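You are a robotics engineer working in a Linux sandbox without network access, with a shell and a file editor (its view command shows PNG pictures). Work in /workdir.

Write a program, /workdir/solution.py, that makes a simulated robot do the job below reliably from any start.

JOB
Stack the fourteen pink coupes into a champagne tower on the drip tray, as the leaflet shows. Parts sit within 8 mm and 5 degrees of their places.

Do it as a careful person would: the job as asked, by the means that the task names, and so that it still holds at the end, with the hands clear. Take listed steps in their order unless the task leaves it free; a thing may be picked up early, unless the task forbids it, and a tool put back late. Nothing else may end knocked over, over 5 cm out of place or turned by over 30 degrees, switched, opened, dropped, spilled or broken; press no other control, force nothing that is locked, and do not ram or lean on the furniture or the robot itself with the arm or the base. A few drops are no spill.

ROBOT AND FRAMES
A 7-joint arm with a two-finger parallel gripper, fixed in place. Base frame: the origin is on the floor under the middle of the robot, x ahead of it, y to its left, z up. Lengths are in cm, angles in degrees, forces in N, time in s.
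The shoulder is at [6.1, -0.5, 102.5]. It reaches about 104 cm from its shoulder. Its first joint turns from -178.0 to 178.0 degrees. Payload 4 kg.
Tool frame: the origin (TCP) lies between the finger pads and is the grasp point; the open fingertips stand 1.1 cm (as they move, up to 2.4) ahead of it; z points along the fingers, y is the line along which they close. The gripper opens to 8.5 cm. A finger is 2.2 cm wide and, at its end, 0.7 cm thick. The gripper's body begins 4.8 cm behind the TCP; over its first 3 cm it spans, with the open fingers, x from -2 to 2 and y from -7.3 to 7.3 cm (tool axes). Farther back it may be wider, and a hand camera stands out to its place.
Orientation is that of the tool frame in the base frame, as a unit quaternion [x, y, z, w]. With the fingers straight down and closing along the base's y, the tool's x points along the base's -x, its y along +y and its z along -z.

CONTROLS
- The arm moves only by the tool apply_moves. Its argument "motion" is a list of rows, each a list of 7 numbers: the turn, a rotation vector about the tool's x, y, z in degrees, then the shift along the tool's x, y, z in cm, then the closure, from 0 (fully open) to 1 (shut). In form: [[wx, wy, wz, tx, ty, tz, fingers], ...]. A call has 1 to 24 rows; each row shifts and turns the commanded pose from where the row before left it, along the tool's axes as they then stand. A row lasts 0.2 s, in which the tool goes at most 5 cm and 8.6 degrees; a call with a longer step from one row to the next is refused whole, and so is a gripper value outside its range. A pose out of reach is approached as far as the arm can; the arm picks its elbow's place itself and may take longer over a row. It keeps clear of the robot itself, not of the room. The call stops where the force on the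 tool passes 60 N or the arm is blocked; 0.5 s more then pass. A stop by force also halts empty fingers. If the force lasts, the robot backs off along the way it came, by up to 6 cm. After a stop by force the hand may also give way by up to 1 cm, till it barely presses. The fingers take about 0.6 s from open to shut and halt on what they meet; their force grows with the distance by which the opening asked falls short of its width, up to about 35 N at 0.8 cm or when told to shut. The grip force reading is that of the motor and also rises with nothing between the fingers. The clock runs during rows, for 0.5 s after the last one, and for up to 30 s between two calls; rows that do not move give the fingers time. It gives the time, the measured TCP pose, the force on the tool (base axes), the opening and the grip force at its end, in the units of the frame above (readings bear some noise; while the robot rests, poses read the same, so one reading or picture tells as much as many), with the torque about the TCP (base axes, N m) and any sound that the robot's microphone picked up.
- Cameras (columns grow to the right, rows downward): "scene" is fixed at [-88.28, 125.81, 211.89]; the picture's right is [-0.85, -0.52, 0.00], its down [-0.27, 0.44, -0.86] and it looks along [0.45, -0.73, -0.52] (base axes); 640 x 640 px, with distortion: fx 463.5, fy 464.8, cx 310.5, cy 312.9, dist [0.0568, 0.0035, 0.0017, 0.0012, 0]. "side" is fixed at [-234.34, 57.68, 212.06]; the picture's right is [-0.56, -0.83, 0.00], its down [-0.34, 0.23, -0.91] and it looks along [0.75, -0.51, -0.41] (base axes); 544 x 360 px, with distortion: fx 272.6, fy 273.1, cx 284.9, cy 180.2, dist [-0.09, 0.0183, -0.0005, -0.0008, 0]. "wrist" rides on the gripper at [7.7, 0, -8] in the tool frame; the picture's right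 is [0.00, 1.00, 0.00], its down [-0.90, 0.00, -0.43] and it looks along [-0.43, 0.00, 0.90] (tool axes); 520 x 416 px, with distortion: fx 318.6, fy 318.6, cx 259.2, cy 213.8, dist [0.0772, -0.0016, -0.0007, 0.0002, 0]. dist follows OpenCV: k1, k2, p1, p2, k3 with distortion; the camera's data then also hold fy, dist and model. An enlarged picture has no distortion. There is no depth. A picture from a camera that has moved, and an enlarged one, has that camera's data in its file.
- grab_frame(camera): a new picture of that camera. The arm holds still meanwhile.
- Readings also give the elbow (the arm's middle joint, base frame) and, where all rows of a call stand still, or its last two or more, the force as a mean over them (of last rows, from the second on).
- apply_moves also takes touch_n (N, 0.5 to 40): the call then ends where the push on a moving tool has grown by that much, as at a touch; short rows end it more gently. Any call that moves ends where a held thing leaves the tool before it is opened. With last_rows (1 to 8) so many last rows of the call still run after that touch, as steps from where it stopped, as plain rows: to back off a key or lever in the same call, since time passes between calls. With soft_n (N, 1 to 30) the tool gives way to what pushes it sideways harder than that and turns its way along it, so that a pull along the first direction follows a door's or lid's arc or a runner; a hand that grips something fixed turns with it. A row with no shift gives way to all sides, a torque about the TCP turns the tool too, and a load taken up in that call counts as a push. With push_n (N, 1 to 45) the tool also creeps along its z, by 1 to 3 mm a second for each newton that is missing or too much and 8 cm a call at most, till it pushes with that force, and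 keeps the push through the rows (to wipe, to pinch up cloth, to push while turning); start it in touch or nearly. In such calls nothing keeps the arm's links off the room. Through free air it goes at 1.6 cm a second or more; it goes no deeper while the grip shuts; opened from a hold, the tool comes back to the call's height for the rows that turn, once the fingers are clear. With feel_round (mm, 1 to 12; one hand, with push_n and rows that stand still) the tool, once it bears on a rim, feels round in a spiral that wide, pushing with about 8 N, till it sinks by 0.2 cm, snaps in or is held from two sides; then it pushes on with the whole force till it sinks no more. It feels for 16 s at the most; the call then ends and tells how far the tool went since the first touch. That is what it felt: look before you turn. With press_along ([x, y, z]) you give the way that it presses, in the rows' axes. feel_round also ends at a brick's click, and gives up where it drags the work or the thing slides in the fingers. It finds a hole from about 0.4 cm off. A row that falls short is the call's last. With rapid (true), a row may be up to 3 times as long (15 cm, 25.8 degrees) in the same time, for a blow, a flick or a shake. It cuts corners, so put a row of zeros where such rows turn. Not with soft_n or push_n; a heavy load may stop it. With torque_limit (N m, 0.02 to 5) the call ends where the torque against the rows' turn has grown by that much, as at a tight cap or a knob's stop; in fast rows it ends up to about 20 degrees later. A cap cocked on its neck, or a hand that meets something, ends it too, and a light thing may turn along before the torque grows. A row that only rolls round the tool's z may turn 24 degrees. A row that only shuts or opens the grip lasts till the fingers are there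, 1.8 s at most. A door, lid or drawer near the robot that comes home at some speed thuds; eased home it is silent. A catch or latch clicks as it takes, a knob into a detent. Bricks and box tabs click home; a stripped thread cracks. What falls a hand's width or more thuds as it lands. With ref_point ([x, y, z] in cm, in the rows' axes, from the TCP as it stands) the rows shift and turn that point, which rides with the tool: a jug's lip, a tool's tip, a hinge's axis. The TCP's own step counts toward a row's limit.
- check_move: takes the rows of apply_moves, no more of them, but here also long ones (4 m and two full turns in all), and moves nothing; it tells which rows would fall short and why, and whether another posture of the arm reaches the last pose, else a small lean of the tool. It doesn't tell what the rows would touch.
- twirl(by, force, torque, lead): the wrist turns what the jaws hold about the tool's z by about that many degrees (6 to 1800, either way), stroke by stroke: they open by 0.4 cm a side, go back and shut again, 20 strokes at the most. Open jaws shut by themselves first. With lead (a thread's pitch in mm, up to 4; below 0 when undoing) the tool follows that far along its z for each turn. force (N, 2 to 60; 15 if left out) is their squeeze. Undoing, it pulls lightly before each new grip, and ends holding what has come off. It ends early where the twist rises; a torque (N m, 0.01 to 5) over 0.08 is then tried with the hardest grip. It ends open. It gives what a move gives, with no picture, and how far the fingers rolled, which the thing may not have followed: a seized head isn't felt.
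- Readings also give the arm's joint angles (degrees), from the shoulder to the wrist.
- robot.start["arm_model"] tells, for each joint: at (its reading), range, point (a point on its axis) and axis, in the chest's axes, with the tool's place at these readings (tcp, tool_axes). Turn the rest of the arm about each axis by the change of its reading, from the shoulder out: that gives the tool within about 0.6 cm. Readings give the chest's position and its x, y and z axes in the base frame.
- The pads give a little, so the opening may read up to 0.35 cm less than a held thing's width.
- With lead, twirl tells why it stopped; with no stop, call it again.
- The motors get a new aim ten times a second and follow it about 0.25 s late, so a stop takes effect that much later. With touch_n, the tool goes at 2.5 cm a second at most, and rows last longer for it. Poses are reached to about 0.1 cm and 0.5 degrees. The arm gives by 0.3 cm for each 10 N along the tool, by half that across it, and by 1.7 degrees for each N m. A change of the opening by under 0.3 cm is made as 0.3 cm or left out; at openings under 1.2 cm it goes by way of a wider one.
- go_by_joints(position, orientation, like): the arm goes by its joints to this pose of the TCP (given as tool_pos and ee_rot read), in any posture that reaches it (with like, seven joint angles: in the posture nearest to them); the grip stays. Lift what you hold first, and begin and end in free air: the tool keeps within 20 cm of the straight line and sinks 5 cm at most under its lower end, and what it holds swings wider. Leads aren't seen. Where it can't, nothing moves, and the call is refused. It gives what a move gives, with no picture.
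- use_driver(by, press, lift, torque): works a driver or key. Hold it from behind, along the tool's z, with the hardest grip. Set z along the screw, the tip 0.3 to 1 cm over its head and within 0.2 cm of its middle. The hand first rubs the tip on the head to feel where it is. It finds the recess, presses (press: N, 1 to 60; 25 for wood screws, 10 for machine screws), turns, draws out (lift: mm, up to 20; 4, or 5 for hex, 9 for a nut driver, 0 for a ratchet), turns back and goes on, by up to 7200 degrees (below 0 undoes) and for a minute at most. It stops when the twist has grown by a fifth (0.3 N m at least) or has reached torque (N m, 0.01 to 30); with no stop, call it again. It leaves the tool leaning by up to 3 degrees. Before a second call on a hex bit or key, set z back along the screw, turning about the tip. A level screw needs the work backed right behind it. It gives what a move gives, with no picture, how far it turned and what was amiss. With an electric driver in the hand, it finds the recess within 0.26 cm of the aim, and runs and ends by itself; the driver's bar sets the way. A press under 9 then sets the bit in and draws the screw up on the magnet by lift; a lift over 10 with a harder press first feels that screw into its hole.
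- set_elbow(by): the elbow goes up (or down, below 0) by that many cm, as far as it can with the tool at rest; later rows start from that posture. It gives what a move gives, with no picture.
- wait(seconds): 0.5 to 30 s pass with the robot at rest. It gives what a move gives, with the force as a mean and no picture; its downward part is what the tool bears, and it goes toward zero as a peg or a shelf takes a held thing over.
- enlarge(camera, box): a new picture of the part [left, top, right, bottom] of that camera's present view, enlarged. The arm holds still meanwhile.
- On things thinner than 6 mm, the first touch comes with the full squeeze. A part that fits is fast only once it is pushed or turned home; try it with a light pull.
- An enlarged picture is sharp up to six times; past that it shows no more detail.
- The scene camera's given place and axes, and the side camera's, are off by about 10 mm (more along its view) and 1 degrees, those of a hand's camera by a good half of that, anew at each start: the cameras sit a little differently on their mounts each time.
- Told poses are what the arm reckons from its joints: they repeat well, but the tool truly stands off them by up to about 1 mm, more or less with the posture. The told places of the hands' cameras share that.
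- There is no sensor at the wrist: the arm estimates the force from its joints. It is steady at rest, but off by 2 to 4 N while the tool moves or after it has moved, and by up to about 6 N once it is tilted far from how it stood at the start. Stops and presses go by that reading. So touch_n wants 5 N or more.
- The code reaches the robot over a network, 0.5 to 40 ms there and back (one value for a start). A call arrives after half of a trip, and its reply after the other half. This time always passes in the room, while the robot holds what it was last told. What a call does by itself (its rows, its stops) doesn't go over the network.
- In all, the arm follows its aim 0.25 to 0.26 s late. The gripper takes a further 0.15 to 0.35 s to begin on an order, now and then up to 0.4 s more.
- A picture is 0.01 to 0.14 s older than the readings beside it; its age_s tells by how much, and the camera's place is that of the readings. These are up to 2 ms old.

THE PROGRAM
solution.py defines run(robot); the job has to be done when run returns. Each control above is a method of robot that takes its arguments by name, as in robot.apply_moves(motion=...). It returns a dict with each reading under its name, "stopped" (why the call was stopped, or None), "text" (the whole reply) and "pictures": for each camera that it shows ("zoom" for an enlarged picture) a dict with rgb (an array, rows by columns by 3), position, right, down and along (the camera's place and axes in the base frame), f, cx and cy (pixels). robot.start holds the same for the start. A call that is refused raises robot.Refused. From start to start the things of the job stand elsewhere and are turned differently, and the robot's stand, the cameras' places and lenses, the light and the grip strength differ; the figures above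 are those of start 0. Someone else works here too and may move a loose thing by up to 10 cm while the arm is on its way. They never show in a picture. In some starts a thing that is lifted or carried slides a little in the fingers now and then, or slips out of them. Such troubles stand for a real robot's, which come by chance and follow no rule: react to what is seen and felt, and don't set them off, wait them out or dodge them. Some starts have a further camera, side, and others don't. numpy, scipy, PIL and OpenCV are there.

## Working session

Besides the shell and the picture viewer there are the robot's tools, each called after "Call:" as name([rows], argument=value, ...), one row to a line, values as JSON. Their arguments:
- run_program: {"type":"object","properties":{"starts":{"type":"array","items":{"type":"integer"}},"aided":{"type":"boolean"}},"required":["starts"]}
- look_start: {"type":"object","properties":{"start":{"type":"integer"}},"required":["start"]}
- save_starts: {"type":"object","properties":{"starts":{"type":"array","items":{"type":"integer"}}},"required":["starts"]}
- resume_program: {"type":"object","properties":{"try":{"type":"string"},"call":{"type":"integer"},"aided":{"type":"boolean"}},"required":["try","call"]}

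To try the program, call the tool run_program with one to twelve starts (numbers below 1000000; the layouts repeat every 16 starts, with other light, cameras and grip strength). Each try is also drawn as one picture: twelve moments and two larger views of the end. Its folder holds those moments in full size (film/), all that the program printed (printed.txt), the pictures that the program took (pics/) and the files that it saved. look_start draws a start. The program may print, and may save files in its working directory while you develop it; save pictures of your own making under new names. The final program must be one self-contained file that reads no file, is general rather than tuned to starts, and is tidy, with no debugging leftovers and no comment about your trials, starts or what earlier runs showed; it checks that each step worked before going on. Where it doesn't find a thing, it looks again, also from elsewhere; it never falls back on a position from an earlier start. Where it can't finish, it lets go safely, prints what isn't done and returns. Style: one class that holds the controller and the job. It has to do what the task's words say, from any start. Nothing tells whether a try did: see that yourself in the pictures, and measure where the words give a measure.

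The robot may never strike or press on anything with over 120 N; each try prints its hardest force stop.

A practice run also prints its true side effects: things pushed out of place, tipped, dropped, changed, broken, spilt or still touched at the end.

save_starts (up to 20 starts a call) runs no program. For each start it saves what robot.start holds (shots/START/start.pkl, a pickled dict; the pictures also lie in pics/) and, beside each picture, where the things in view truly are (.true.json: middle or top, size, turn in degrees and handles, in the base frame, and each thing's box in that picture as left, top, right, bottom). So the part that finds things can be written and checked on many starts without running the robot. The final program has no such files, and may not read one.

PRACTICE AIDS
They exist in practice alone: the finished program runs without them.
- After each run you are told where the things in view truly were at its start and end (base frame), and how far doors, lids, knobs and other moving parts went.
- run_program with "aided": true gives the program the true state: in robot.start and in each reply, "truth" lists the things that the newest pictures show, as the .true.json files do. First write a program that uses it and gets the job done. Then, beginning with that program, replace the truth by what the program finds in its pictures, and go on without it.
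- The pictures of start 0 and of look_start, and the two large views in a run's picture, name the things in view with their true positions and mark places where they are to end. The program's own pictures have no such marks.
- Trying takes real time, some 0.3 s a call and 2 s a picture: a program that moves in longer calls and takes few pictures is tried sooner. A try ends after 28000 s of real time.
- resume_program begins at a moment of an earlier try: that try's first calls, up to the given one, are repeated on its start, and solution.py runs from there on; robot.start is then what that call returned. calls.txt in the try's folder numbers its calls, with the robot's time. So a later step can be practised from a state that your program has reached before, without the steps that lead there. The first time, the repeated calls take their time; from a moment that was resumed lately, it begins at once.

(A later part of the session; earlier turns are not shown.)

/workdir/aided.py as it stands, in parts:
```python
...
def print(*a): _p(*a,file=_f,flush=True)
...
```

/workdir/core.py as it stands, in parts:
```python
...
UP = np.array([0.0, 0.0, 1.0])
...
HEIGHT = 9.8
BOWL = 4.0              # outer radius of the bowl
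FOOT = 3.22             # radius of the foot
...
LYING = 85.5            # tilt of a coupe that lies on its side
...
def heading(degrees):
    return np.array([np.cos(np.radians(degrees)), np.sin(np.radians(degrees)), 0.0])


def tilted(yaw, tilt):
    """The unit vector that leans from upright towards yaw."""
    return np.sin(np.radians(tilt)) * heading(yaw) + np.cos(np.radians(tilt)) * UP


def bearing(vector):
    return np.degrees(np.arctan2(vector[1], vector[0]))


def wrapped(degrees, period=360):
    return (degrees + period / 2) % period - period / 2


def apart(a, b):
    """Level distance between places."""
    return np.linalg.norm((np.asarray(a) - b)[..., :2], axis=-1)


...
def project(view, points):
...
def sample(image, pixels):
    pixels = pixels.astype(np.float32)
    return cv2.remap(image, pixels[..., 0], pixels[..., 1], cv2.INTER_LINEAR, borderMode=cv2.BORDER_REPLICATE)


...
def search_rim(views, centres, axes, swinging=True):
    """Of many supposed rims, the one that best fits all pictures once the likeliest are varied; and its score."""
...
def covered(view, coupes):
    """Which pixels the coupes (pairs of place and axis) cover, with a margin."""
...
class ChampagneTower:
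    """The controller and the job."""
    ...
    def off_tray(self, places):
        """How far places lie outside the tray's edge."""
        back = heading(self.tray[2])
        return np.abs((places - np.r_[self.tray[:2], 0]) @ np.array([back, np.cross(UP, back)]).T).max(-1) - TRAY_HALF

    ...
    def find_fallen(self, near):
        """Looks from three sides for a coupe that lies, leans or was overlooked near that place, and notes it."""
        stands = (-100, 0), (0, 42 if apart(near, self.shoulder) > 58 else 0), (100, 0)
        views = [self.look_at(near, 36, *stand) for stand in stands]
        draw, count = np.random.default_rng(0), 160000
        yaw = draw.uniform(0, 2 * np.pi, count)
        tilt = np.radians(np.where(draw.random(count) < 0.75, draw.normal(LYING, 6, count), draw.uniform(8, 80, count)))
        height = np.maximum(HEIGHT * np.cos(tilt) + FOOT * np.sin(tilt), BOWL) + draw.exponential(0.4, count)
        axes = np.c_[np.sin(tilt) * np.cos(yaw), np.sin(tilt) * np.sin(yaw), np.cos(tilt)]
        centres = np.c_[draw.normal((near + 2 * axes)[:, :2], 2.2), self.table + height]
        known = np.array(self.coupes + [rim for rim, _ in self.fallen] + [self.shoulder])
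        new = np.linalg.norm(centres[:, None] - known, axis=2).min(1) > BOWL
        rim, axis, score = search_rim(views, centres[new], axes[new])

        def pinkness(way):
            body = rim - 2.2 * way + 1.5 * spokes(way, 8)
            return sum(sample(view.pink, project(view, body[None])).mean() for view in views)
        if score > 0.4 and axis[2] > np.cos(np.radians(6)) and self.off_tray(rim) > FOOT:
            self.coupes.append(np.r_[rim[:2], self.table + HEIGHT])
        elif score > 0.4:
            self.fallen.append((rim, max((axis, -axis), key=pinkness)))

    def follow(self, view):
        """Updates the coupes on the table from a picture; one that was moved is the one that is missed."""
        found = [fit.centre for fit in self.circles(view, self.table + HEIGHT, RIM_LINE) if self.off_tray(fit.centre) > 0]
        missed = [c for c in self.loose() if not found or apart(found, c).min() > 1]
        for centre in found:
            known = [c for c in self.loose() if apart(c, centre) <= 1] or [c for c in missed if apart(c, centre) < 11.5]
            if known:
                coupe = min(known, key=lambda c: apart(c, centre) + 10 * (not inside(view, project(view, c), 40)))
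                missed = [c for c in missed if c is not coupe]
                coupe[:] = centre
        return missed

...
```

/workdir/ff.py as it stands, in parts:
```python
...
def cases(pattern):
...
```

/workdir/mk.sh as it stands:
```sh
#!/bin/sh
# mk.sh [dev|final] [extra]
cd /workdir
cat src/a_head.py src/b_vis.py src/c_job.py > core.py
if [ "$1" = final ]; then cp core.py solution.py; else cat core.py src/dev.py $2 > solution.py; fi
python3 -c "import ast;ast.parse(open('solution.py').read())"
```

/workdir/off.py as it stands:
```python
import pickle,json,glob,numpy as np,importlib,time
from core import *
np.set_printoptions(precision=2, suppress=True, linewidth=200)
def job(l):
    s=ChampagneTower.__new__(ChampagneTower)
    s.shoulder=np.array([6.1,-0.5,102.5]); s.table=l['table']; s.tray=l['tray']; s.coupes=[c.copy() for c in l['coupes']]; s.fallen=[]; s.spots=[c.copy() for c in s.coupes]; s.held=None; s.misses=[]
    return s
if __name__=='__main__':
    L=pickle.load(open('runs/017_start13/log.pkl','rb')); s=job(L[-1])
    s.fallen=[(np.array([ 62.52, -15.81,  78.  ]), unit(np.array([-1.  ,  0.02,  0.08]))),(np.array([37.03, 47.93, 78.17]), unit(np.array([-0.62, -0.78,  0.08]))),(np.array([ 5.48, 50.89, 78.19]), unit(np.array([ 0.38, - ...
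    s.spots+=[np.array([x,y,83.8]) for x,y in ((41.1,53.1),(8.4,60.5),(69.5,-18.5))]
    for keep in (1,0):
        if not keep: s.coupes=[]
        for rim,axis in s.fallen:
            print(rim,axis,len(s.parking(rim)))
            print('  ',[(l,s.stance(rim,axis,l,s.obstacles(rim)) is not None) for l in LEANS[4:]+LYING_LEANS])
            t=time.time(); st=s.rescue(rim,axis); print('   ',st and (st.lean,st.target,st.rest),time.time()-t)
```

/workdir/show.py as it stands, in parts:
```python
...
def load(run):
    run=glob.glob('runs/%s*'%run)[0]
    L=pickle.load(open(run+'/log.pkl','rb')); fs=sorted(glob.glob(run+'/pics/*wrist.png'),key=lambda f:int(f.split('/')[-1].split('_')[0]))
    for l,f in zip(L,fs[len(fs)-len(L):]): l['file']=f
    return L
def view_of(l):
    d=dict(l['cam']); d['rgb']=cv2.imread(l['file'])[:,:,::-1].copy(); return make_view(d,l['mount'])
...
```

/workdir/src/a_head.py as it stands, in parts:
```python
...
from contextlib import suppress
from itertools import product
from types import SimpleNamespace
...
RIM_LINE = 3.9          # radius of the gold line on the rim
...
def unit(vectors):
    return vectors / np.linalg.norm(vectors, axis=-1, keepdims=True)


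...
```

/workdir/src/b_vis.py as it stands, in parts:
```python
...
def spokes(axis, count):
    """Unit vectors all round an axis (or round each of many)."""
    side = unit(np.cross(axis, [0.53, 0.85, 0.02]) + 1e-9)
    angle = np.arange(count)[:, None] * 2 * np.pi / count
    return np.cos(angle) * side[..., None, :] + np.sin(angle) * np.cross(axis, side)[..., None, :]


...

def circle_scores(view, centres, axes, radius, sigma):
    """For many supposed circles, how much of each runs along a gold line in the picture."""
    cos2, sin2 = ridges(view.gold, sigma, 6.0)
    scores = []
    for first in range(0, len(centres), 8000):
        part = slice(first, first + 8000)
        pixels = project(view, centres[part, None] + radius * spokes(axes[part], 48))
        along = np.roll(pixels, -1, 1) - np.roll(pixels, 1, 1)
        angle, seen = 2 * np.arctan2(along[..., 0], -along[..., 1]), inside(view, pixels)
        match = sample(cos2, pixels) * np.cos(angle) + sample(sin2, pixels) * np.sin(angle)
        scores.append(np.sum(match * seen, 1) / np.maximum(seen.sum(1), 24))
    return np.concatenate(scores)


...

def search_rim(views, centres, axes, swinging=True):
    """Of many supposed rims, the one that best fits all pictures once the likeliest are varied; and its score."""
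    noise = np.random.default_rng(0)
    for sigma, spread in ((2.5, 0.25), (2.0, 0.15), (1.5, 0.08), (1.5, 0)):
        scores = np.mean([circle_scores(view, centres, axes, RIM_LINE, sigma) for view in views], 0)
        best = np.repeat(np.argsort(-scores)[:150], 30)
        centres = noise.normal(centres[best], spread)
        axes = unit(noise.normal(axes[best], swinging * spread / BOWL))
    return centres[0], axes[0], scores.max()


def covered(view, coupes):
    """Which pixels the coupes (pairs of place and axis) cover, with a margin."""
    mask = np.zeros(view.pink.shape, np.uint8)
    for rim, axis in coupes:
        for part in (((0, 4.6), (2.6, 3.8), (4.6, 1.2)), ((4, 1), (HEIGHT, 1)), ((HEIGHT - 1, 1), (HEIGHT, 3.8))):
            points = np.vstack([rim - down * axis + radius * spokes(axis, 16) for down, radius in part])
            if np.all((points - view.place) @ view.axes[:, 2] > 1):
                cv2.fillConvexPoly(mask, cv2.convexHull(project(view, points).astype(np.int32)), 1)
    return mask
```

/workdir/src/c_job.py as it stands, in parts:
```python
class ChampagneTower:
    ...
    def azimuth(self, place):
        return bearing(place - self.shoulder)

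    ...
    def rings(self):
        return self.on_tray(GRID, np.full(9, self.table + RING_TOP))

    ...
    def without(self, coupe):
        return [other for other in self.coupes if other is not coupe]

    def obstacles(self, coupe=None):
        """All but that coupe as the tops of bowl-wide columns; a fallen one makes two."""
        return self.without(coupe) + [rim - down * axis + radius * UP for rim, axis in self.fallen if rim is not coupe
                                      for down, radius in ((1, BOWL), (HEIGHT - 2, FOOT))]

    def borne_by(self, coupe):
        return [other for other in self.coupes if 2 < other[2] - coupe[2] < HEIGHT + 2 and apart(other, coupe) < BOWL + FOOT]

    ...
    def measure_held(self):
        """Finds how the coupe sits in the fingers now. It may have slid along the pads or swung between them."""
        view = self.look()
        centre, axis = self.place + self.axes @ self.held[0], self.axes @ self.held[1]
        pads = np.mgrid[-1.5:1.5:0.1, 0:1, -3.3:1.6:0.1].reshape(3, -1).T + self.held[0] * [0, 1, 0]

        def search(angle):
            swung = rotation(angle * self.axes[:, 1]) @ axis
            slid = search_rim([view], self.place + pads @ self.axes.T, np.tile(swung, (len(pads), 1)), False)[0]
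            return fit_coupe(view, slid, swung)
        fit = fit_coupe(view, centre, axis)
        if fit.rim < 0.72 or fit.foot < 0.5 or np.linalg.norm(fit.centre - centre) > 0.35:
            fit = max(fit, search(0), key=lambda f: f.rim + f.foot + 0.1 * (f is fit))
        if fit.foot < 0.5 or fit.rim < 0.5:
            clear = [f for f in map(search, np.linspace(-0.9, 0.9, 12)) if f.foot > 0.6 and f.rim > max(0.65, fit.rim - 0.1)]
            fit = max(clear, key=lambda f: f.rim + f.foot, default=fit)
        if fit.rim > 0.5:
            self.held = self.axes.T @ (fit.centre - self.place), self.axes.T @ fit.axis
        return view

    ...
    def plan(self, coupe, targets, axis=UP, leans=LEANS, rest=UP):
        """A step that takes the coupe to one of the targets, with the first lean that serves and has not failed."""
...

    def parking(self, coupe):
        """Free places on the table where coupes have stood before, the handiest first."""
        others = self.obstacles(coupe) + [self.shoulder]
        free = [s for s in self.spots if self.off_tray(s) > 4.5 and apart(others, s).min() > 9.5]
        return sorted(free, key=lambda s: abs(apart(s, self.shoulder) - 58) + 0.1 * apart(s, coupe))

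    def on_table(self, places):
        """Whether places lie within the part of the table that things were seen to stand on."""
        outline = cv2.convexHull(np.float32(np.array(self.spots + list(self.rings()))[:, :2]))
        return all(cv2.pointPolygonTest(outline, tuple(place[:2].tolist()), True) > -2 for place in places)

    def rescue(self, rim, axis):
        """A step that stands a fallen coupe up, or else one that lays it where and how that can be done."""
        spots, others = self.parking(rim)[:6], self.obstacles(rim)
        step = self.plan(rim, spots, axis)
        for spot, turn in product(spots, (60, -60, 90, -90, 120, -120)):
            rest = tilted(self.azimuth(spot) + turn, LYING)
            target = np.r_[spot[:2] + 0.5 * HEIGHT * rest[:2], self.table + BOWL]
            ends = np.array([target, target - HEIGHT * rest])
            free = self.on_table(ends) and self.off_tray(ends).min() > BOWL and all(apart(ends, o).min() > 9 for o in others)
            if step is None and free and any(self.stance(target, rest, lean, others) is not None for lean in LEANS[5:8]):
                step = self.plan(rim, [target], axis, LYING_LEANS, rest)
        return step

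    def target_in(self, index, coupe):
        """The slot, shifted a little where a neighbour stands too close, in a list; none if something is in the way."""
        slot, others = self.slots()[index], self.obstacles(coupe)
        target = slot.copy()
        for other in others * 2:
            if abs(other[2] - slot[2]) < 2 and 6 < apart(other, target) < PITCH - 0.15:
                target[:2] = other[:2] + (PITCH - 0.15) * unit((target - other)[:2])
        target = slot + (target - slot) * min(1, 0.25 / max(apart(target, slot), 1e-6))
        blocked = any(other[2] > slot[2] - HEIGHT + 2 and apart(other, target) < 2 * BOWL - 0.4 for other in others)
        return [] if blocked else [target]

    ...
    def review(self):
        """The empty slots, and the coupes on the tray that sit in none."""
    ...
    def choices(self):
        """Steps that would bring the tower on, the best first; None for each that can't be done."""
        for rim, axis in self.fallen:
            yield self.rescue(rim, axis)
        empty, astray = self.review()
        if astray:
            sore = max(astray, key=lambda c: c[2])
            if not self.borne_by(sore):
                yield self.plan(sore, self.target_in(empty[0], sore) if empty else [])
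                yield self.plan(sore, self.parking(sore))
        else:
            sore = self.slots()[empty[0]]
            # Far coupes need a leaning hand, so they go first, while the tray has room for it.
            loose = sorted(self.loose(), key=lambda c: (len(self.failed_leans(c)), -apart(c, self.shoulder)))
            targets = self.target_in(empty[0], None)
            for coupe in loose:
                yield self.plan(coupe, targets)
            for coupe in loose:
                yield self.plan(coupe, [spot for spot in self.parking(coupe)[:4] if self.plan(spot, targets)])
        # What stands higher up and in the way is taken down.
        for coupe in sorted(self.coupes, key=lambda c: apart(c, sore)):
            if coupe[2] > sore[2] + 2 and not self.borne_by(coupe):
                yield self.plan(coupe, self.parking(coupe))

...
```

View /workdir/v.png

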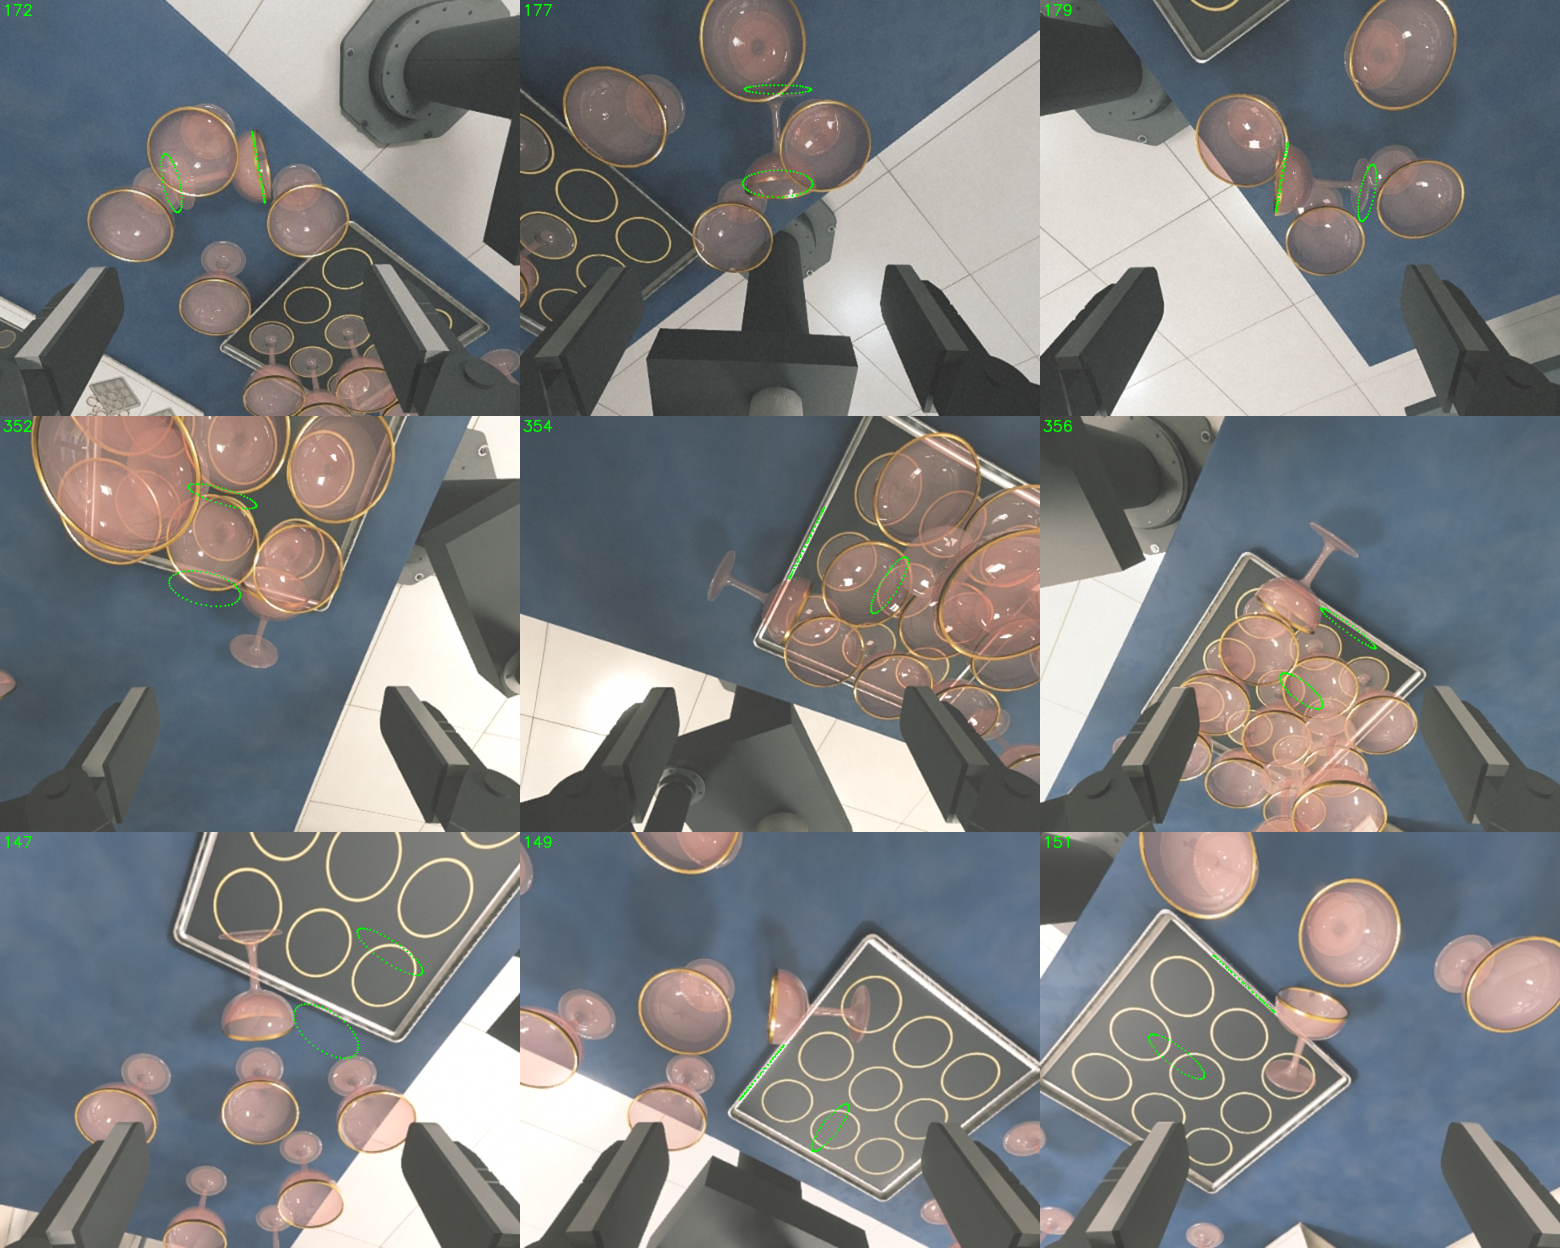

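```bash
cd /workdir && python3 - <<'E'
p='src/b_vis.py'; s=open(p).read()
s=s.rstrip('\n')+'''


def body_scores(view, centres, axes, standing):
    """For many supposed coupes, how pink the picture is from bowl to foot. Where others stand, it tells little."""
    pink = np.clip(view.pink / 12 - 0.3, 0, np.where(covered(view, standing), 0.5, 1)).astype(np.float32)
    points = centres[:, None] - np.array([0.7, 1.6, 2.5, 6, 9.5])[:, None] * axes[:, None]
    return np.concatenate([sample(pink, project(view, part)).mean(1) for part in np.array_split(points, len(points) // 8000 + 1)])


'''
open(p,'w').write(s)
p='src/c_job.py'; s=open(p).read()
a=s.index("        known = np.array(self.coupes + [rim for rim, _ in self.fallen]"); b=s.index("    def follow(self")
s=s[:a]+'''        others = [(coupe, UP) for coupe in self.coupes] + self.fallen
        body = sum(body_scores(view, centres, axes, others) for view in views)
        for rim, _ in others:
            body[np.linalg.norm(centres - rim, axis=1) < BOWL] = 0
        likely = np.argsort(-body)[:count // 10]
        rim, axis, score = search_rim(views, centres[likely], axes[likely])
        if score > 0.4 and axis[2] > np.cos(np.radians(6)) and self.off_tray(rim) > FOOT:
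            self.coupes.append(np.r_[rim[:2], self.table + HEIGHT])
        elif score > 0.4:
            self.fallen.append((rim, axis))

'''+s[b:]
open(p,'w').write(s)
E
./mk.sh dev; cat > t16.py <<'E'
import sys,time
from ff import *
import core
from multiprocessing import Pool
st=pickle.load(open('shots/0/start.pkl','rb'))
class R: start=st; Refused=Exception
def one(c):
    j=core.ChampagneTower(R()); l=c['logs'][-1]
    j.table,j.tray,j.coupes=l['table'],l['tray'],list(l['coupes'])
    vs=iter([view_of(x) for x in c['logs']]); j.look_at=lambda *a: next(vs)
    sc=[]; o=core.search_rim
    def spy(*a):
        r=o(*a); sc.append(r[2]); return r
    core.search_rim=spy
    t=time.process_time(); n=len(j.coupes); j.find_fallen(c['near']); t=time.process_time()-t
    core.search_rim=o
    nums=np.array(re.findall(r'-?\d+\.\d*',c['line']),float)
    old=(nums[3:6]-4.9*nums[6:9]) if '[] [' not in c['line'][:40] and len(nums)>9 else None
    tr=[(np.array(t_['centre']),t_['tilt']) for t_ in (l['truth'] or []) if t_.get('tilt',0)>5]
    s='%s #%d score %.2f t %.1f '%(c['run'][5:],c['n'],sc[0],t)
    if j.fallen:
        r,a=j.fallen[0]; m=r-4.9*a
        s+='mid %s tilt %.0f '%(m.round(1),np.degrees(np.arccos(a[2])))
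        if old is not None: s+='vs old %.1f '%np.linalg.norm(old-m)
        if tr: k=min(tr,key=lambda x:np.linalg.norm(x[0]-m)); s+='vs truth %.1f (tilt %d)'%(np.linalg.norm(k[0]-m),k[1])
    else: s+='upright' if len(j.coupes)>n else 'none'; s+=' old %s truth %s'%(old,tr)
    return s
if __name__=='__main__':
    C=cases('0[12]*'); seen={}; D=[]
    for c in C:
        k=(c['run'],tuple((c['near']/3).round())); seen[k]=seen.get(k,0)+1
        if seen[k]<=3: D.append(c)
    with Pool(6) as p:
        for s in p.imap(one,D): print(s)
E
nproc; python3 t16.py
```

```text
2
016_start13 #113 score 0.67 t 0.9 mid [ 67.4 -16.   77.7] tilt 85 vs old 0.1 vs truth 0.4 (tilt 85)
016_start13 #123 score 0.59 t 0.8 mid [40.  51.8 77.8] tilt 85 vs old 0.1 vs truth 0.4 (tilt 85)
016_start8 #110 score 0.71 t 0.9 mid [42.9 56.5 77.5] tilt 85 vs old 0.1 vs truth 0.3 (tilt 85)
016_start8 #121 score 0.53 t 0.9 mid [ 35.3 -40.8  78. ] tilt 86 vs old 0.1 vs truth 0.6 (tilt 85)
017_start13 #111 score 0.67 t 0.9 mid [ 67.4 -15.9  77.6] tilt 85 vs old 0.1 vs truth 0.3 (tilt 85)
017_start13 #117 score 0.62 t 0.9 mid [40.1 51.7 77.7] tilt 85 vs old 0.1 vs truth 0.5 (tilt 85)
017_start13 #124 score 0.65 t 0.8 mid [ 3.7 55.4 77.8] tilt 85 vs old 0.1 vs truth 0.4 (tilt 85)
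018_start13 #145 score 0.63 t 0.8 mid [41.2 52.4 77.8] tilt 85 vs old 0.1 vs truth 0.5 (tilt 85)
018_start13 #166 score 0.55 t 0.8 mid [ 9.7 61.1 77.6] tilt 84 vs old 0.1 vs truth 0.4 (tilt 85)
019_start8 #47 score 0.73 t 0.8 mid [42.9 56.5 77.7] tilt 85 vs old 0.1 
019_start8 #58 score 0.56 t 0.8 mid [ 35.5 -40.9  77.7] tilt 85 vs old 0.1 
019_start8 #136 score 0.72 t 0.8 mid [43.  56.4 77.6] tilt 85 vs old 0.0 
019_start8 #197 score 0.67 t 0.8 mid [60.8 40.6 77.7] tilt 86 vs old 0.1 
019_start8 #517 score 0.21 t 0.8 none old None truth []
019_start8 #545 score 0.21 t 0.8 none old None truth []
019_start8 #608 score 0.68 t 0.8 mid [ 30.6 -20.3  77.6] tilt 85 vs old 0.1 
020_start13 #47 score 0.69 t 0.8 mid [ 67.4 -15.9  77.4] tilt 85 vs old 0.2 
020_start13 #54 score 0.52 t 0.8 mid [12.9 64.9 77.8] tilt 85 vs old 0.1 
020_start13 #176 score 0.70 t 0.8 mid [ 67.4 -15.9  77.7] tilt 85 vs old 0.1 
020_start13 #309 score 0.48 t 0.8 mid [64.8  6.6 77.8] tilt 85 vs old 0.2 
021_start33 #43 score 0.98 t 0.8 upright old [-1.46 67.4  79.09] truth []
023_start44 #120 score 0.54 t 0.8 mid [ 68.3 -25.4  77. ] tilt 82 vs old 0.4 
023_start44 #169 score 0.51 t 0.8 mid [ 60.1 -32.5  77.8] tilt 85 vs old 0.2 
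023_start44 #237 score 0.55 t 0.8 mid [ 53.7 -36.3  77.8] tilt 85 vs old 0.1 
023_start44 #277 score 0.55 t 0.8 mid [ 53.7 -36.3  77.6] tilt 84 vs old 0.1 
023_start44 #317 score 0.55 t 0.8 mid [ 53.6 -36.3  77.6] tilt 84 vs old 0.1 
023_start49 #45 score 0.98 t 0.8 upright old None truth []
024_start1 #43 score 0.96 t 0.8 upright old None truth []
024_start1 #219 score 0.52 t 0.8 mid [62.1 29.6 77.5] tilt 84 vs old 0.2 vs truth 0.2 (tilt 85)
024_start1 #241 score 0.59 t 0.8 mid [55.3 51.4 77.7] tilt 86 vs old 0.0 vs truth 0.3 (tilt 86)
024_start11 #163 score 0.51 t 0.8 mid [44.4 18.8 78.3] tilt 85 vs old 0.1 vs truth 0.5 (tilt 85)
024_start11 #183 score 0.57 t 0.8 mid [72.7 14.  77.7] tilt 86 vs old 0.0 vs truth 0.3 (tilt 85)
024_start2 #264 score 0.59 t 0.8 mid [ 61.7 -41.8  77.8] tilt 84 vs old 0.1 vs truth 0.4 (tilt 85)
024_start3 #101 score 0.47 t 0.8 mid [46.5 60.1 77.4] tilt 80 vs old 0.1 vs truth 0.3 (tilt 85)
024_start3 #169 score 0.67 t 0.8 mid [52.3 49.9 77.9] tilt 85 vs old 0.1 vs truth 0.5 (tilt 85)
024_start4 #179 score 0.60 t 0.8 mid [54.   2.9 78.4] tilt 92 vs old 0.2 vs truth 1.1 (tilt 85)
024_start4 #382 score 0.57 t 0.8 mid [53.5  2.3 77.6] tilt 86 vs old 0.3 vs truth 0.3 (tilt 86)
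024_start4 #404 score 0.55 t 0.8 mid [62.1  5.2 77.7] tilt 84 vs old 0.1 vs truth 0.2 (tilt 85)
024_start6 #282 score 0.62 t 0.8 mid [35.3 77.2 77.7] tilt 85 vs old 0.1 vs truth 0.3 (tilt 85)
024_start6 #349 score 0.61 t 0.8 mid [35.3 77.1 77.7] tilt 85 vs old 0.1 vs truth 0.3 (tilt 85)
024_start6 #356 score 0.35 t 0.8 none old [30.96 43.03 79.13] truth [(array([20.8, 43.3, 77.9]), 80), (array([35.1, 77.3, 77.6]), 85)]
024_start6 #397 score 0.62 t 0.8 mid [35.3 77.  77.8] tilt 85 vs old 0.1 vs truth 0.4 (tilt 85)
024_start6 #404 score 0.36 t 0.8 none old [30.88 42.9  79.02] truth [(array([20.8, 43.3, 77.9]), 80), (array([35.1, 77.3, 77.6]), 85)]
024_start6 #452 score 0.35 t 0.8 none old [30.95 43.   79.19] truth [(array([20.8, 43.3, 77.9]), 80), (array([35.1, 77.3, 77.6]), 85)]
024_start8 #77 score 0.64 t 0.8 mid [50.3 25.2 78. ] tilt 88 vs old 0.1 vs truth 0.3 (tilt 88)
024_start8 #114 score 0.66 t 0.8 mid [50.4 25.3 78. ] tilt 88 vs old 0.1 vs truth 0.3 (tilt 88)
024_start8 #151 score 0.60 t 0.8 mid [50.4 25.3 78.1] tilt 88 vs old 10.3 vs truth 0.4 (tilt 88)
024_start9 #254 score 0.55 t 0.8 mid [62.6 -3.9 77.8] tilt 85 vs old 0.1 vs truth 0.4 (tilt 85)
```

```bash
cd /workdir && sed -i 's/score > 0.4 and/score > 0.3 and/; s/elif score > 0.4:/elif score > 0.3:/' src/c_job.py && ./mk.sh dev && sed -i "s/C=cases('0\[12\]\*')/C=cases(sys.argv[1])/; s/Pool(6)/Pool(2)/" t16.py && python3 t16.py '024_start6'; cat t11.py | head -60; grep -n "FORCED" -A3 runs/024_start5/dbg.txt | cut -c1-200
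```

```text
024_start6 #282 score 0.62 t 0.8 mid [35.3 77.2 77.7] tilt 85 vs old 0.1 vs truth 0.3 (tilt 85)
024_start6 #349 score 0.61 t 0.8 mid [35.3 77.1 77.7] tilt 85 vs old 0.1 vs truth 0.3 (tilt 85)
024_start6 #356 score 0.35 t 0.8 mid [28.  40.2 78.6] tilt 98 vs old 4.1 vs truth 7.9 (tilt 80)
024_start6 #397 score 0.62 t 0.8 mid [35.3 77.  77.8] tilt 85 vs old 0.1 vs truth 0.4 (tilt 85)
024_start6 #404 score 0.36 t 0.7 mid [28.2 40.5 79. ] tilt 99 vs old 3.6 vs truth 8.0 (tilt 80)
024_start6 #452 score 0.35 t 0.8 mid [27.1 39.8 80.6] tilt 99 vs old 5.2 vs truth 7.7 (tilt 80)
from off import *
import collections,multiprocessing as mp
LL=[next(x for x in pickle.load(open(r+'/log.pkl','rb')) if len(x['coupes'])>=14) for r in sorted(glob.glob('runs/015_*'))]
def one(seed):
    rng=np.random.default_rng(seed); s=job(LL[seed%12]); n=rng.integers(3,15)
    s.coupes=list(s.slots()[:n])+s.coupes[n:]
    for k in rng.choice(n,rng.integers(1,3),replace=False):
        for _ in range(100):
            p=s.coupes[k]+rng.uniform(.45,2.5)*heading(rng.uniform(0,360))
            if all(abs(o[2]-p[2])>1 or apart(o,p)>8 for o in s.without(s.coupes[k])): s.coupes[k]=p; break
    leans=[]
    for _ in range(56):
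        if s.review()==([],[]): return seed,'ok',len(leans)-14+n
        st=next(filter(None,s.choices()),None)
        if st is None: return seed,'stuck',n,s.review(),[s.slot_of(c) for c in s.review()[1]]
        leans.append(st.lean); s.coupes=s.without(st.coupe)+[st.target.copy()]
    return seed,'loop',n
if __name__=='__main__':
    R=mp.Pool().map(one,range(200))
    print(collections.Counter(r[1] for r in R), collections.Counter(r[2] for r in R if r[1]=='ok'))
    for r in R:
        if r[1]!='ok': print(r)
176:FORCED DROP at [39.31, 27.6, 95.93]
177-UPSET a coupe slipped out of the fingers
178-CLEAR
179-      #192 apply t 344.2 [39.29, 27.57, 95.9] q [ 43  21   6  97  -2  61 -31] F [-1.1, 0.5, -0.1] w 8.51 0.0  
```

```bash
cd /workdir && cp src/c_job.py /tmp/c.py && cp src/b_vis.py /tmp/b.py && for cfg in "30 0.5" "30 0.25" "80 0.5" "80 0.25"; do set -- $cfg; sed "s#count // 10\]#count // $1]#" /tmp/c.py > src/c_job.py; sed "s#standing), 0.5, 1#standing), $2, 1#" /tmp/b.py > src/b_vis.py; ./mk.sh dev; echo "== $cfg"; python3 t16.py '0[12]*' > /tmp/o.txt; awk '{for(i=1;i<=NF;i++){if($i=="old"&&$(i-1)=="vs"&&$(i+1)>0.35)f=1; if($i=="truth"&&$(i-1)=="vs"&&$(i+1)>0.7)f=1; if($i=="none")f=1}; if(f)print; f=0}' /tmp/o.txt | cut -c1-150; done; cp /tmp/c.py src/c_job.py; cp /tmp/b.py src/b_vis.py
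```

```text
== 30 0.5
019_start8 #517 score 0.18 t 0.6 none old None truth []
019_start8 #545 score 0.18 t 0.5 none old None truth []
023_start44 #120 score 0.47 t 0.6 mid [ 67.9 -25.7  77.6] tilt 81 vs old 0.4 
024_start4 #179 score 0.60 t 0.6 mid [54.   2.9 78.4] tilt 92 vs old 0.2 vs truth 1.0 (tilt 85)
024_start6 #356 score 0.34 t 0.6 mid [27.6 39.9 79.2] tilt 99 vs old 4.6 vs truth 7.7 (tilt 80)
024_start6 #404 score 0.32 t 0.5 mid [20.7 43.3 78. ] tilt 79 vs old 10.3 vs truth 0.2 (tilt 80)
024_start6 #452 score 0.32 t 0.5 mid [20.5 43.1 77.9] tilt 78 vs old 10.5 vs truth 0.4 (tilt 80)
024_start8 #151 score 0.60 t 0.6 mid [50.4 25.3 78. ] tilt 88 vs old 10.4 vs truth 0.3 (tilt 88)
== 30 0.25
019_start8 #517 score 0.18 t 0.5 none old None truth []
019_start8 #545 score 0.18 t 0.6 none old None truth []
023_start44 #120 score 0.38 t 0.6 mid [ 67.  -26.7  79.3] tilt 67 vs old 2.5 
024_start4 #179 score 0.60 t 0.5 mid [54.   2.9 78.5] tilt 92 vs old 0.3 vs truth 1.1 (tilt 85)
024_start6 #356 score 0.33 t 0.5 mid [20.1 43.  78.6] tilt 77 vs old 10.9 vs truth 1.0 (tilt 80)
024_start6 #404 score 0.35 t 0.6 mid [19.7 45.8 77.2] tilt 82 vs old 11.7 vs truth 2.8 (tilt 80)
024_start6 #452 score 0.35 t 0.6 mid [27.9 40.1 78.6] tilt 99 vs old 4.3 vs truth 7.8 (tilt 80)
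024_start8 #151 score 0.60 t 0.6 mid [50.4 25.3 78.1] tilt 88 vs old 10.3 vs truth 0.4 (tilt 88)
== 80 0.5
019_start8 #517 score 0.16 t 0.5 none old None truth []
019_start8 #545 score 0.19 t 0.5 none old None truth []
023_start44 #120 score 0.35 t 0.5 mid [ 66.7 -26.4  80.4] tilt 67 vs old 3.4 
024_start11 #183 score 0.44 t 0.5 mid [72.2 13.9 77.9] tilt 86 vs old 0.6 vs truth 0.8 (tilt 85)
024_start4 #179 score 0.48 t 0.5 mid [53.9  3.6 78.4] tilt 92 vs old 0.9 vs truth 1.4 (tilt 85)
024_start6 #356 score 0.31 t 0.5 mid [26.9 40.7 80.1] tilt 103 vs old 4.8 vs truth 7.0 (tilt 80)
024_start6 #404 score 0.29 t 0.5 none old [30.88 42.9  79.02] truth [(array([20.8, 43.3, 77.9]), 80), (array([35.1, 77.3, 77.6]), 85)]
024_start6 #452 score 0.29 t 0.5 none old [30.95 43.   79.19] truth [(array([20.8, 43.3, 77.9]), 80), (array([35.1, 77.3, 77.6]), 85)]
024_start8 #151 score 0.60 t 0.5 mid [50.4 25.3 78. ] tilt 88 vs old 10.3 vs truth 0.3 (tilt 88)
024_start9 #254 score 0.12 t 0.5 none old [62.47 -4.01 77.88] truth [(array([62.8, -4.2, 77.6]), 85)]
== 80 0.25
019_start8 #517 score 0.16 t 0.5 none old None truth []
019_start8 #545 score 0.19 t 0.5 none old None truth []
023_start44 #120 score 0.16 t 0.5 none old [ 68.12 -25.45  77.39] truth []
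024_start11 #183 score 0.44 t 0.6 mid [72.2 13.9 77.9] tilt 86 vs old 0.6 vs truth 0.8 (tilt 85)
024_start4 #179 score 0.60 t 0.6 mid [54.   2.9 78.6] tilt 92 vs old 0.3 vs truth 1.2 (tilt 85)
024_start6 #356 score 0.31 t 0.5 mid [18.8 45.1 77.5] tilt 82 vs old 12.4 vs truth 2.7 (tilt 80)
024_start6 #404 score 0.29 t 0.5 none old [30.88 42.9  79.02] truth [(array([20.8, 43.3, 77.9]), 80), (array([35.1, 77.3, 77.6]), 85)]
024_start6 #452 score 0.29 t 0.5 none old [30.95 43.   79.19] truth [(array([20.8, 43.3, 77.9]), 80), (array([35.1, 77.3, 77.6]), 85)]
024_start8 #151 score 0.60 t 0.5 mid [50.4 25.3 78. ] tilt 88 vs old 10.3 vs truth 0.3 (tilt 88)
024_start9 #254 score 0.12 t 0.5 none old [62.47 -4.01 77.88] truth [(array([62.8, -4.2, 77.6]), 85)]
```

```bash
cd /workdir && python3 - <<'E'
p='src/b_vis.py'; s=open(p).read()
a=s.index("def search_rim("); b=s.index("def covered(")
s=s[:a]+'''def search_rim(merit, centres, axes, swinging=True):
    """Of many supposed rims, the one of most merit once the likeliest have been varied."""
    noise = np.random.default_rng(0)
    for sigma, spread in ((2.5, 0.25), (2.0, 0.15), (1.5, 0.08), (1.5, 0)):
        best = np.repeat(np.argsort(-merit(centres, axes, sigma))[:150], 30)
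        centres = noise.normal(centres[best], spread)
        axes = unit(noise.normal(axes[best], swinging * spread / BOWL))
    return centres[0], axes[0]


'''+s[b:]
s=s.replace('''def circle_scores(view, centres, axes, radius, sigma):
    """For many supposed circles,''','''def rim_scores(view, centres, axes, sigma):
    """For many supposed rims,''').replace("centres[part, None] + radius * spokes(axes[part], 48)","centres[part, None] + RIM_LINE * spokes(axes[part], 48)")
open(p,'w').write(s)
p='src/c_job.py'; s=open(p).read()
a=s.index("        others = [(coupe, UP) for coupe in self.coupes] + self.fallen"); b=s.index("    def follow(self")
s=s[:a]+'''        others = [(coupe, UP) for coupe in self.coupes] + self.fallen
        new = np.all([np.linalg.norm(centres - rim, axis=1) > BOWL for rim in [self.shoulder] + [o[0] for o in others]], 0)

        def merit(centres, axes, sigma):
            return np.mean([rim_scores(view, centres, axes, sigma) + LAM * body_scores(view, centres, axes, others)
                            for view in views], 0)
        rim, axis = search_rim(merit, centres[new], axes[new])
        score = np.mean([rim_scores(view, rim[None], axis[None], 1.5) for view in views])
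        if score > 0.3 and axis[2] > np.cos(np.radians(6)) and self.off_tray(rim) > FOOT:
            self.coupes.append(np.r_[rim[:2], self.table + HEIGHT])
        elif score > 0.3:
            self.fallen.append((rim, axis))

'''+s[b:]
old="            slid = search_rim([view], self.place + pads @ self.axes.T, np.tile(swung, (len(pads), 1)), False)[0]\n"
assert old in s
s=s.replace(old,"            slid, _ = search_rim(partial(rim_scores, view), pads, np.tile(swung, (len(pads), 1)), False)\n")
old="        pads = np.mgrid[-1.5:1.5:0.1, 0:1, -3.3:1.6:0.1].reshape(3, -1).T + self.held[0] * [0, 1, 0]\n"
assert old in s
s=s.replace(old,old+"        pads = self.place + pads @ self.axes.T\n")
open(p,'w').write(s)
p='src/a_head.py'; s=open(p).read()
s=s.replace("from itertools import","from functools import partial\nfrom itertools import")
open(p,'w').write(s)
p='t16.py'; s=open(p).read()
s=s.replace("r=o(*a); sc.append(r[2]); return r","r=o(*a); sc.append(np.mean([core.rim_scores(view_of(x),r[0][None],r[1][None],1.5) for x in c['logs']])); return r")
open(p,'w').write(s)
E
cp src/c_job.py /tmp/c.py && cp src/b_vis.py /tmp/b.py && for cfg in "0.4 0.5" "0.8 0.5" "0.5 0.3"; do set -- $cfg; sed "s#LAM#$1#" /tmp/c.py > src/c_job.py; sed "s#standing), 0.5, 1#standing), $2, 1#" /tmp/b.py > src/b_vis.py; ./mk.sh dev; echo "== $cfg"; python3 t16.py '0[12]*' > /tmp/o.txt; awk '{for(i=1;i<=NF;i++){if($i=="old"&&$(i-1)=="vs"&&$(i+1)>0.35)f=1; if($i=="truth"&&$(i-1)=="vs"&&$(i+1)>0.7)f=1; if($i=="none")f=1; if($i=="upright")f=1}; if(f)print; f=0}' /tmp/o.txt | cut -c1-110; done; cp /tmp/c.py src/c_job.py; cp /tmp/b.py src/b_vis.py
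```

```text
== 0.4 0.5
019_start8 #517 score 0.04 t 3.5 none old None truth []
019_start8 #545 score 0.09 t 3.3 none old None truth []
021_start33 #43 score 0.99 t 3.2 upright old [-1.46 67.4  79.09] truth []
023_start49 #45 score 0.99 t 3.3 upright old None truth []
024_start1 #43 score 0.99 t 3.4 upright old None truth []
024_start4 #179 score 0.59 t 3.3 mid [53.9  2.9 78.4] tilt 92 vs old 0.3 vs truth 1.1 (tilt 85)
024_start6 #356 score 0.32 t 3.1 mid [20.7 43.4 78.2] tilt 79 vs old 10.3 vs truth 0.3 (tilt 80)
024_start6 #404 score 0.34 t 3.2 mid [27.7 40.1 79.2] tilt 98 vs old 4.2 vs truth 7.7 (tilt 80)
024_start6 #452 score 0.32 t 3.2 mid [20.7 43.3 78.1] tilt 79 vs old 10.3 vs truth 0.2 (tilt 80)
024_start8 #151 score 0.60 t 3.3 mid [50.4 25.3 78.1] tilt 88 vs old 10.3 vs truth 0.4 (tilt 88)
== 0.8 0.5
019_start8 #517 score 0.03 t 3.6 none old None truth []
019_start8 #545 score 0.10 t 3.2 none old None truth []
021_start33 #43 score 0.98 t 3.2 upright old [-1.46 67.4  79.09] truth []
023_start44 #120 score 0.53 t 3.1 mid [ 68.3 -25.5  76.9] tilt 83 vs old 0.5 
023_start49 #45 score 1.00 t 3.6 upright old None truth []
024_start1 #43 score 0.97 t 3.3 upright old None truth []
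024_start4 #179 score 0.60 t 3.2 mid [53.9  3.  78.5] tilt 92 vs old 0.3 vs truth 1.1 (tilt 85)
024_start6 #356 score 0.32 t 3.2 mid [20.7 43.4 78. ] tilt 79 vs old 10.3 vs truth 0.1 (tilt 80)
024_start6 #404 score 0.31 t 3.2 mid [20.7 43.4 78.1] tilt 79 vs old 10.2 vs truth 0.2 (tilt 80)
024_start6 #452 score 0.32 t 3.5 mid [20.7 43.3 78.1] tilt 79 vs old 10.3 vs truth 0.2 (tilt 80)
024_start8 #151 score 0.59 t 3.4 mid [50.4 25.3 78.2] tilt 88 vs old 10.2 vs truth 0.5 (tilt 88)
== 0.5 0.3
019_start8 #517 score 0.04 t 3.4 none old None truth []
019_start8 #545 score 0.10 t 3.4 none old None truth []
021_start33 #43 score 0.98 t 3.3 upright old [-1.46 67.4  79.09] truth []
023_start49 #45 score 0.99 t 3.4 upright old None truth []
024_start1 #43 score 0.99 t 3.2 upright old None truth []
024_start4 #179 score 0.60 t 3.6 mid [54.   3.  78.4] tilt 92 vs old 0.3 vs truth 1.1 (tilt 85)
024_start6 #356 score 0.33 t 3.5 mid [19.  45.1 77. ] tilt 81 vs old 12.3 vs truth 2.7 (tilt 80)
024_start6 #404 score 0.32 t 3.4 mid [19.  45.1 77.3] tilt 81 vs old 12.2 vs truth 2.7 (tilt 80)
024_start6 #452 score 0.32 t 3.4 mid [20.7 43.3 78.1] tilt 78 vs old 10.3 vs truth 0.3 (tilt 80)
024_start8 #151 score 0.59 t 3.5 mid [50.4 25.3 78.2] tilt 88 vs old 10.3 vs truth 0.4 (tilt 88)
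```

```bash
cd /workdir && sed -i 's/LAM \*/0.8 */; s/score > 0.3 and/score > 0.25 and/; s/elif score > 0.3:/elif score > 0.25:/' src/c_job.py && ./mk.sh dev && cat off.py && cat > t17.py <<'E'
from off import *
import collections,multiprocessing as mp,sys,time
LL=[next(x for x in pickle.load(open(r+'/log.pkl','rb')) if len(x['coupes'])>=14) for r in sorted(glob.glob('runs/023_*'))]
def body(r,a):
    return [(r-1.2*a,3.9),(r-2.5*a,3.),(r-5*a,.6),(r-7*a,.6)]+[(r-9.6*a+2.6*s,.6) for s in spokes(a,8)]
def one(seed):
    rng=np.random.default_rng(seed); s=job(LL[seed%12]); n=rng.integers(0,14)
    s.coupes=[c.copy() for c in s.coupes]; s.spots=[c.copy() for c in s.coupes]
    for _ in range(n+1):
        st=next(filter(None,s.choices())); s.coupes=s.without(st.coupe)+[st.target.copy()]
    s.coupes.pop()
    for _ in range(1000):
        m=st.coupe+rng.random()*(st.target-st.coupe)+rng.normal(0,7,3); a=tilted(rng.uniform(0,360),LYING)
        r=m+4.9*a; r[2]=s.table+BOWL+.5*(s.off_tray(r)<0)
        if not s.on_table([m]): continue
        if all(np.linalg.norm(p-q)>u+v for c in s.coupes for p,u in body(c,UP)[1:] for q,v in body(r,a)): break
    s.fallen=[(r,a)]; steps=[]; t=time.process_time()
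    for _ in range(56):
        if s.review()==([],[]): return seed,'ok',len(steps)-14+n,time.process_time()-t
        st=next(filter(None,s.choices()),None)
        if st is None: return seed,'stuck',n,len(steps),r.round(0),'rad %.0f'%apart(r,s.shoulder),'rel %.0f'%wrapped(bearing(a)-s.azimuth(r)),'tray %.0f'%s.off_tray(r),len(s.fallen)
        steps.append(st.lean); s.coupes=s.without(st.coupe); s.fallen=[f for f in s.fallen if f[0] is not st.coupe]
        if st.rest is UP: s.coupes.append(st.target.copy())
        else: s.fallen.append((st.target.copy(),st.rest))
    return seed,'loop',n,steps[:20]
if __name__=='__main__':
    R=mp.Pool().map(one,range(int(sys.argv[1])),1)
    print(collections.Counter(r[1] for r in R), sorted(collections.Counter(int(r[2]) for r in R if r[1]=='ok').items()), max(r[3] for r in R if r[1]=='ok'))
    for r in R:
        if r[1]!='ok': print(*r)
E
time python3 t17.py 120
```

```text
import pickle,json,glob,numpy as np,importlib,time
from core import *
np.set_printoptions(precision=2, suppress=True, linewidth=200)
def job(l):
    s=ChampagneTower.__new__(ChampagneTower)
    s.shoulder=np.array([6.1,-0.5,102.5]); s.table=l['table']; s.tray=l['tray']; s.coupes=[c.copy() for c in l['coupes']]; s.fallen=[]; s.spots=[c.copy() for c in s.coupes]; s.held=None; s.misses=[]
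    return s
if __name__=='__main__':
    L=pickle.load(open('runs/017_start13/log.pkl','rb')); s=job(L[-1])
    s.fallen=[(np.array([ 62.52, -15.81,  78.  ]), unit(np.array([-1.  ,  0.02,  0.08]))),(np.array([37.03, 47.93, 78.17]), unit(np.array([-0.62, -0.78,  0.08]))),(np.array([ 5.48, 50.89, 78.19]), unit(np.array([ 0.38, -0.92,  0.09])))]
    s.spots+=[np.array([x,y,83.8]) for x,y in ((41.1,53.1),(8.4,60.5),(69.5,-18.5))]
    for keep in (1,0):
        if not keep: s.coupes=[]
        for rim,axis in s.fallen:
            print(rim,axis,len(s.parking(rim)))
            print('  ',[(l,s.stance(rim,axis,l,s.obstacles(rim)) is not None) for l in LEANS[4:]+LYING_LEANS])
            t=time.time(); st=s.rescue(rim,axis); print('   ',st and (st.lean,st.target,st.rest),time.time()-t)
Counter({'ok': 90, 'stuck': 30}) [(1, 37), (2, 50), (3, 3)] 2.250563772999996
0 stuck 11 2 [57. 14. 79.] rad 53 rel -47 tray -0 1
5 stuck 9 5 [47. 21. 78.] rad 46 rel -153 tray 3 1
6 stuck 6 0 [31. -0. 78.] rad 25 rel 74 tray 1 1
11 stuck 1 1 [ 61. -24.  78.] rad 59 rel 17 tray 0 1
12 stuck 8 0 [ 41. -12.  79.] rad 37 rel -4 tray -3 1
17 stuck 10 4 [45. 53. 78.] rad 66 rel 5 tray 1 1
19 stuck 8 0 [47. -1. 78.] rad 41 rel -100 tray 4 1
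20 stuck 12 1 [24. 38. 78.] rad 43 rel -13 tray 1 1
24 stuck 5 0 [ 50. -15.  79.] rad 47 rel -86 tray -0 1
43 stuck 7 0 [50.  7. 79.] rad 45 rel -26 tray -0 1
45 stuck 12 1 [48. 12. 78.] rad 44 rel -151 tray 1 1
48 stuck 1 0 [ 66. -10.  78.] rad 60 rel -41 tray 3 1
53 stuck 10 4 [44. 60. 78.] rad 72 rel 47 tray 5 1
57 stuck 0 13 [66. 33. 78.] rad 69 rel 38 tray 1 1
58 stuck 7 0 [29. 29. 79.] rad 37 rel 137 tray -4 1
61 stuck 5 0 [52. 21. 79.] rad 50 rel -27 tray -7 1
64 stuck 7 0 [35. 19. 79.] rad 35 rel 116 tray -4 1
69 stuck 0 2 [60. 24. 78.] rad 59 rel -102 tray 1 1
77 stuck 0 1 [42. 55. 79.] rad 66 rel 84 tray -0 1
78 stuck 10 3 [ 39. -31.  78.] rad 45 rel -113 tray 1 1
80 stuck 12 1 [20. 34. 78.] rad 37 rel 138 tray 1 1
81 stuck 0 2 [57. 18. 78.] rad 54 rel -129 tray 3 1
86 stuck 13 0 [32. 34. 78.] rad 43 rel 78 tray 0 1
89 stuck 12 2 [20. 35. 78.] rad 38 rel -161 tray 1 1
91 stuck 10 3 [53.  7. 78.] rad 47 rel 60 tray 2 1
96 stuck 11 2 [44. 16. 78.] rad 42 rel -168 tray 2 1
102 stuck 6 2 [ 45. -31.  78.] rad 50 rel 36 tray 1 1
105 stuck 3 10 [33. 43. 78.] rad 51 rel 169 tray 3 1
115 stuck 8 0 [47.  7. 79.] rad 41 rel 70 tray -3 1
119 stuck 5 0 [ 41. -13.  79.] rad 37 rel 151 tray -8 1
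real	1m32.500s
user	3m0.184s
sys	0m0.060s
```

```bash
cd /workdir && python3 - <<'E'
p='src/c_job.py'; s=open(p).read()
def rep(a,b):
    global s
    assert s.count(a)==1,a
    s=s.replace(a,b)
a=s.index("    def parking(self"); b=s.index("    def rescue(self")
s=s[:a]+'''    def parking(self, coupe):
        """Free places on the table, the handiest first."""
        others = self.obstacles(coupe) + [self.shoulder]
        grid = [np.r_[self.shoulder[:2], self.table + HEIGHT] + radius * heading(azimuth)
                for radius in range(42, 67, 4) for azimuth in range(-90, 120, 4)]
        free = [s for s in self.spots + grid if self.off_tray(s) > 4.5 and apart(others, s).min() > 9.5 and self.on_table([s])]
        places = []
        for spot in sorted(free, key=lambda s: abs(apart(s, self.shoulder) - 58) + 0.1 * apart(s, coupe)
                           - min(apart(others, s).min(), 16)):
            if all(apart(spot, place) > 6 for place in places):
                places.append(spot)
        return places

    def on_table(self, places, margin=0.1):
        """Whether places lie within the part of the table that things were seen to stand on."""
        outline = cv2.convexHull(np.float32(np.array(self.spots + list(self.rings()))[:, :2]))
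        return all(cv2.pointPolygonTest(outline, tuple(place[:2].tolist()), True) > -margin for place in places)

'''+s[b:]
rep("free = self.on_table(ends) and","free = self.on_table(ends, 2) and")
rep('''    def target_in(self''','''    def make_room(self, rim, axis):
        """A step that takes away one of the coupes that keep the hand from a fallen one."""
        standing = self.coupes
        near = sorted(standing, key=lambda c: apart(c, rim))
        for count, coupe in enumerate(near[:10], 1):
            self.coupes = near[count:]
            freed = self.rescue(rim, axis)
            self.coupes = standing
            if freed:
                while self.borne_by(coupe):
                    coupe = self.borne_by(coupe)[0]
                spots = [spot for spot in self.parking(coupe) if apart(spot, rim) > 25]
                return next(filter(None, (self.plan(c, spots) for c in [coupe] + near if not self.borne_by(c))), None)
        return None

    def target_in(self''')
rep('''            yield self.rescue(rim, axis)
''','''            yield self.rescue(rim, axis)
        for rim, axis in self.fallen:
            yield self.make_room(rim, axis)
''')
open(p,'w').write(s)
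E
./mk.sh dev; time python3 t17.py 120
```

```text
Counter({'ok': 119, 'loop': 1}) [(1, 25), (2, 44), (3, 24), (4, 13), (5, 4), (6, 1), (7, 5), (8, 1), (9, 1), (18, 1)] 9.018473583000002
117 loop 1 [26, 26, 26, 26, 26, 26, 26, 26, 26, 26, 26, 26, 26, 26, 26, 26, 26, 26, 26, 26]
real	2m16.661s
user	3m57.060s
sys	0m0.071s
```

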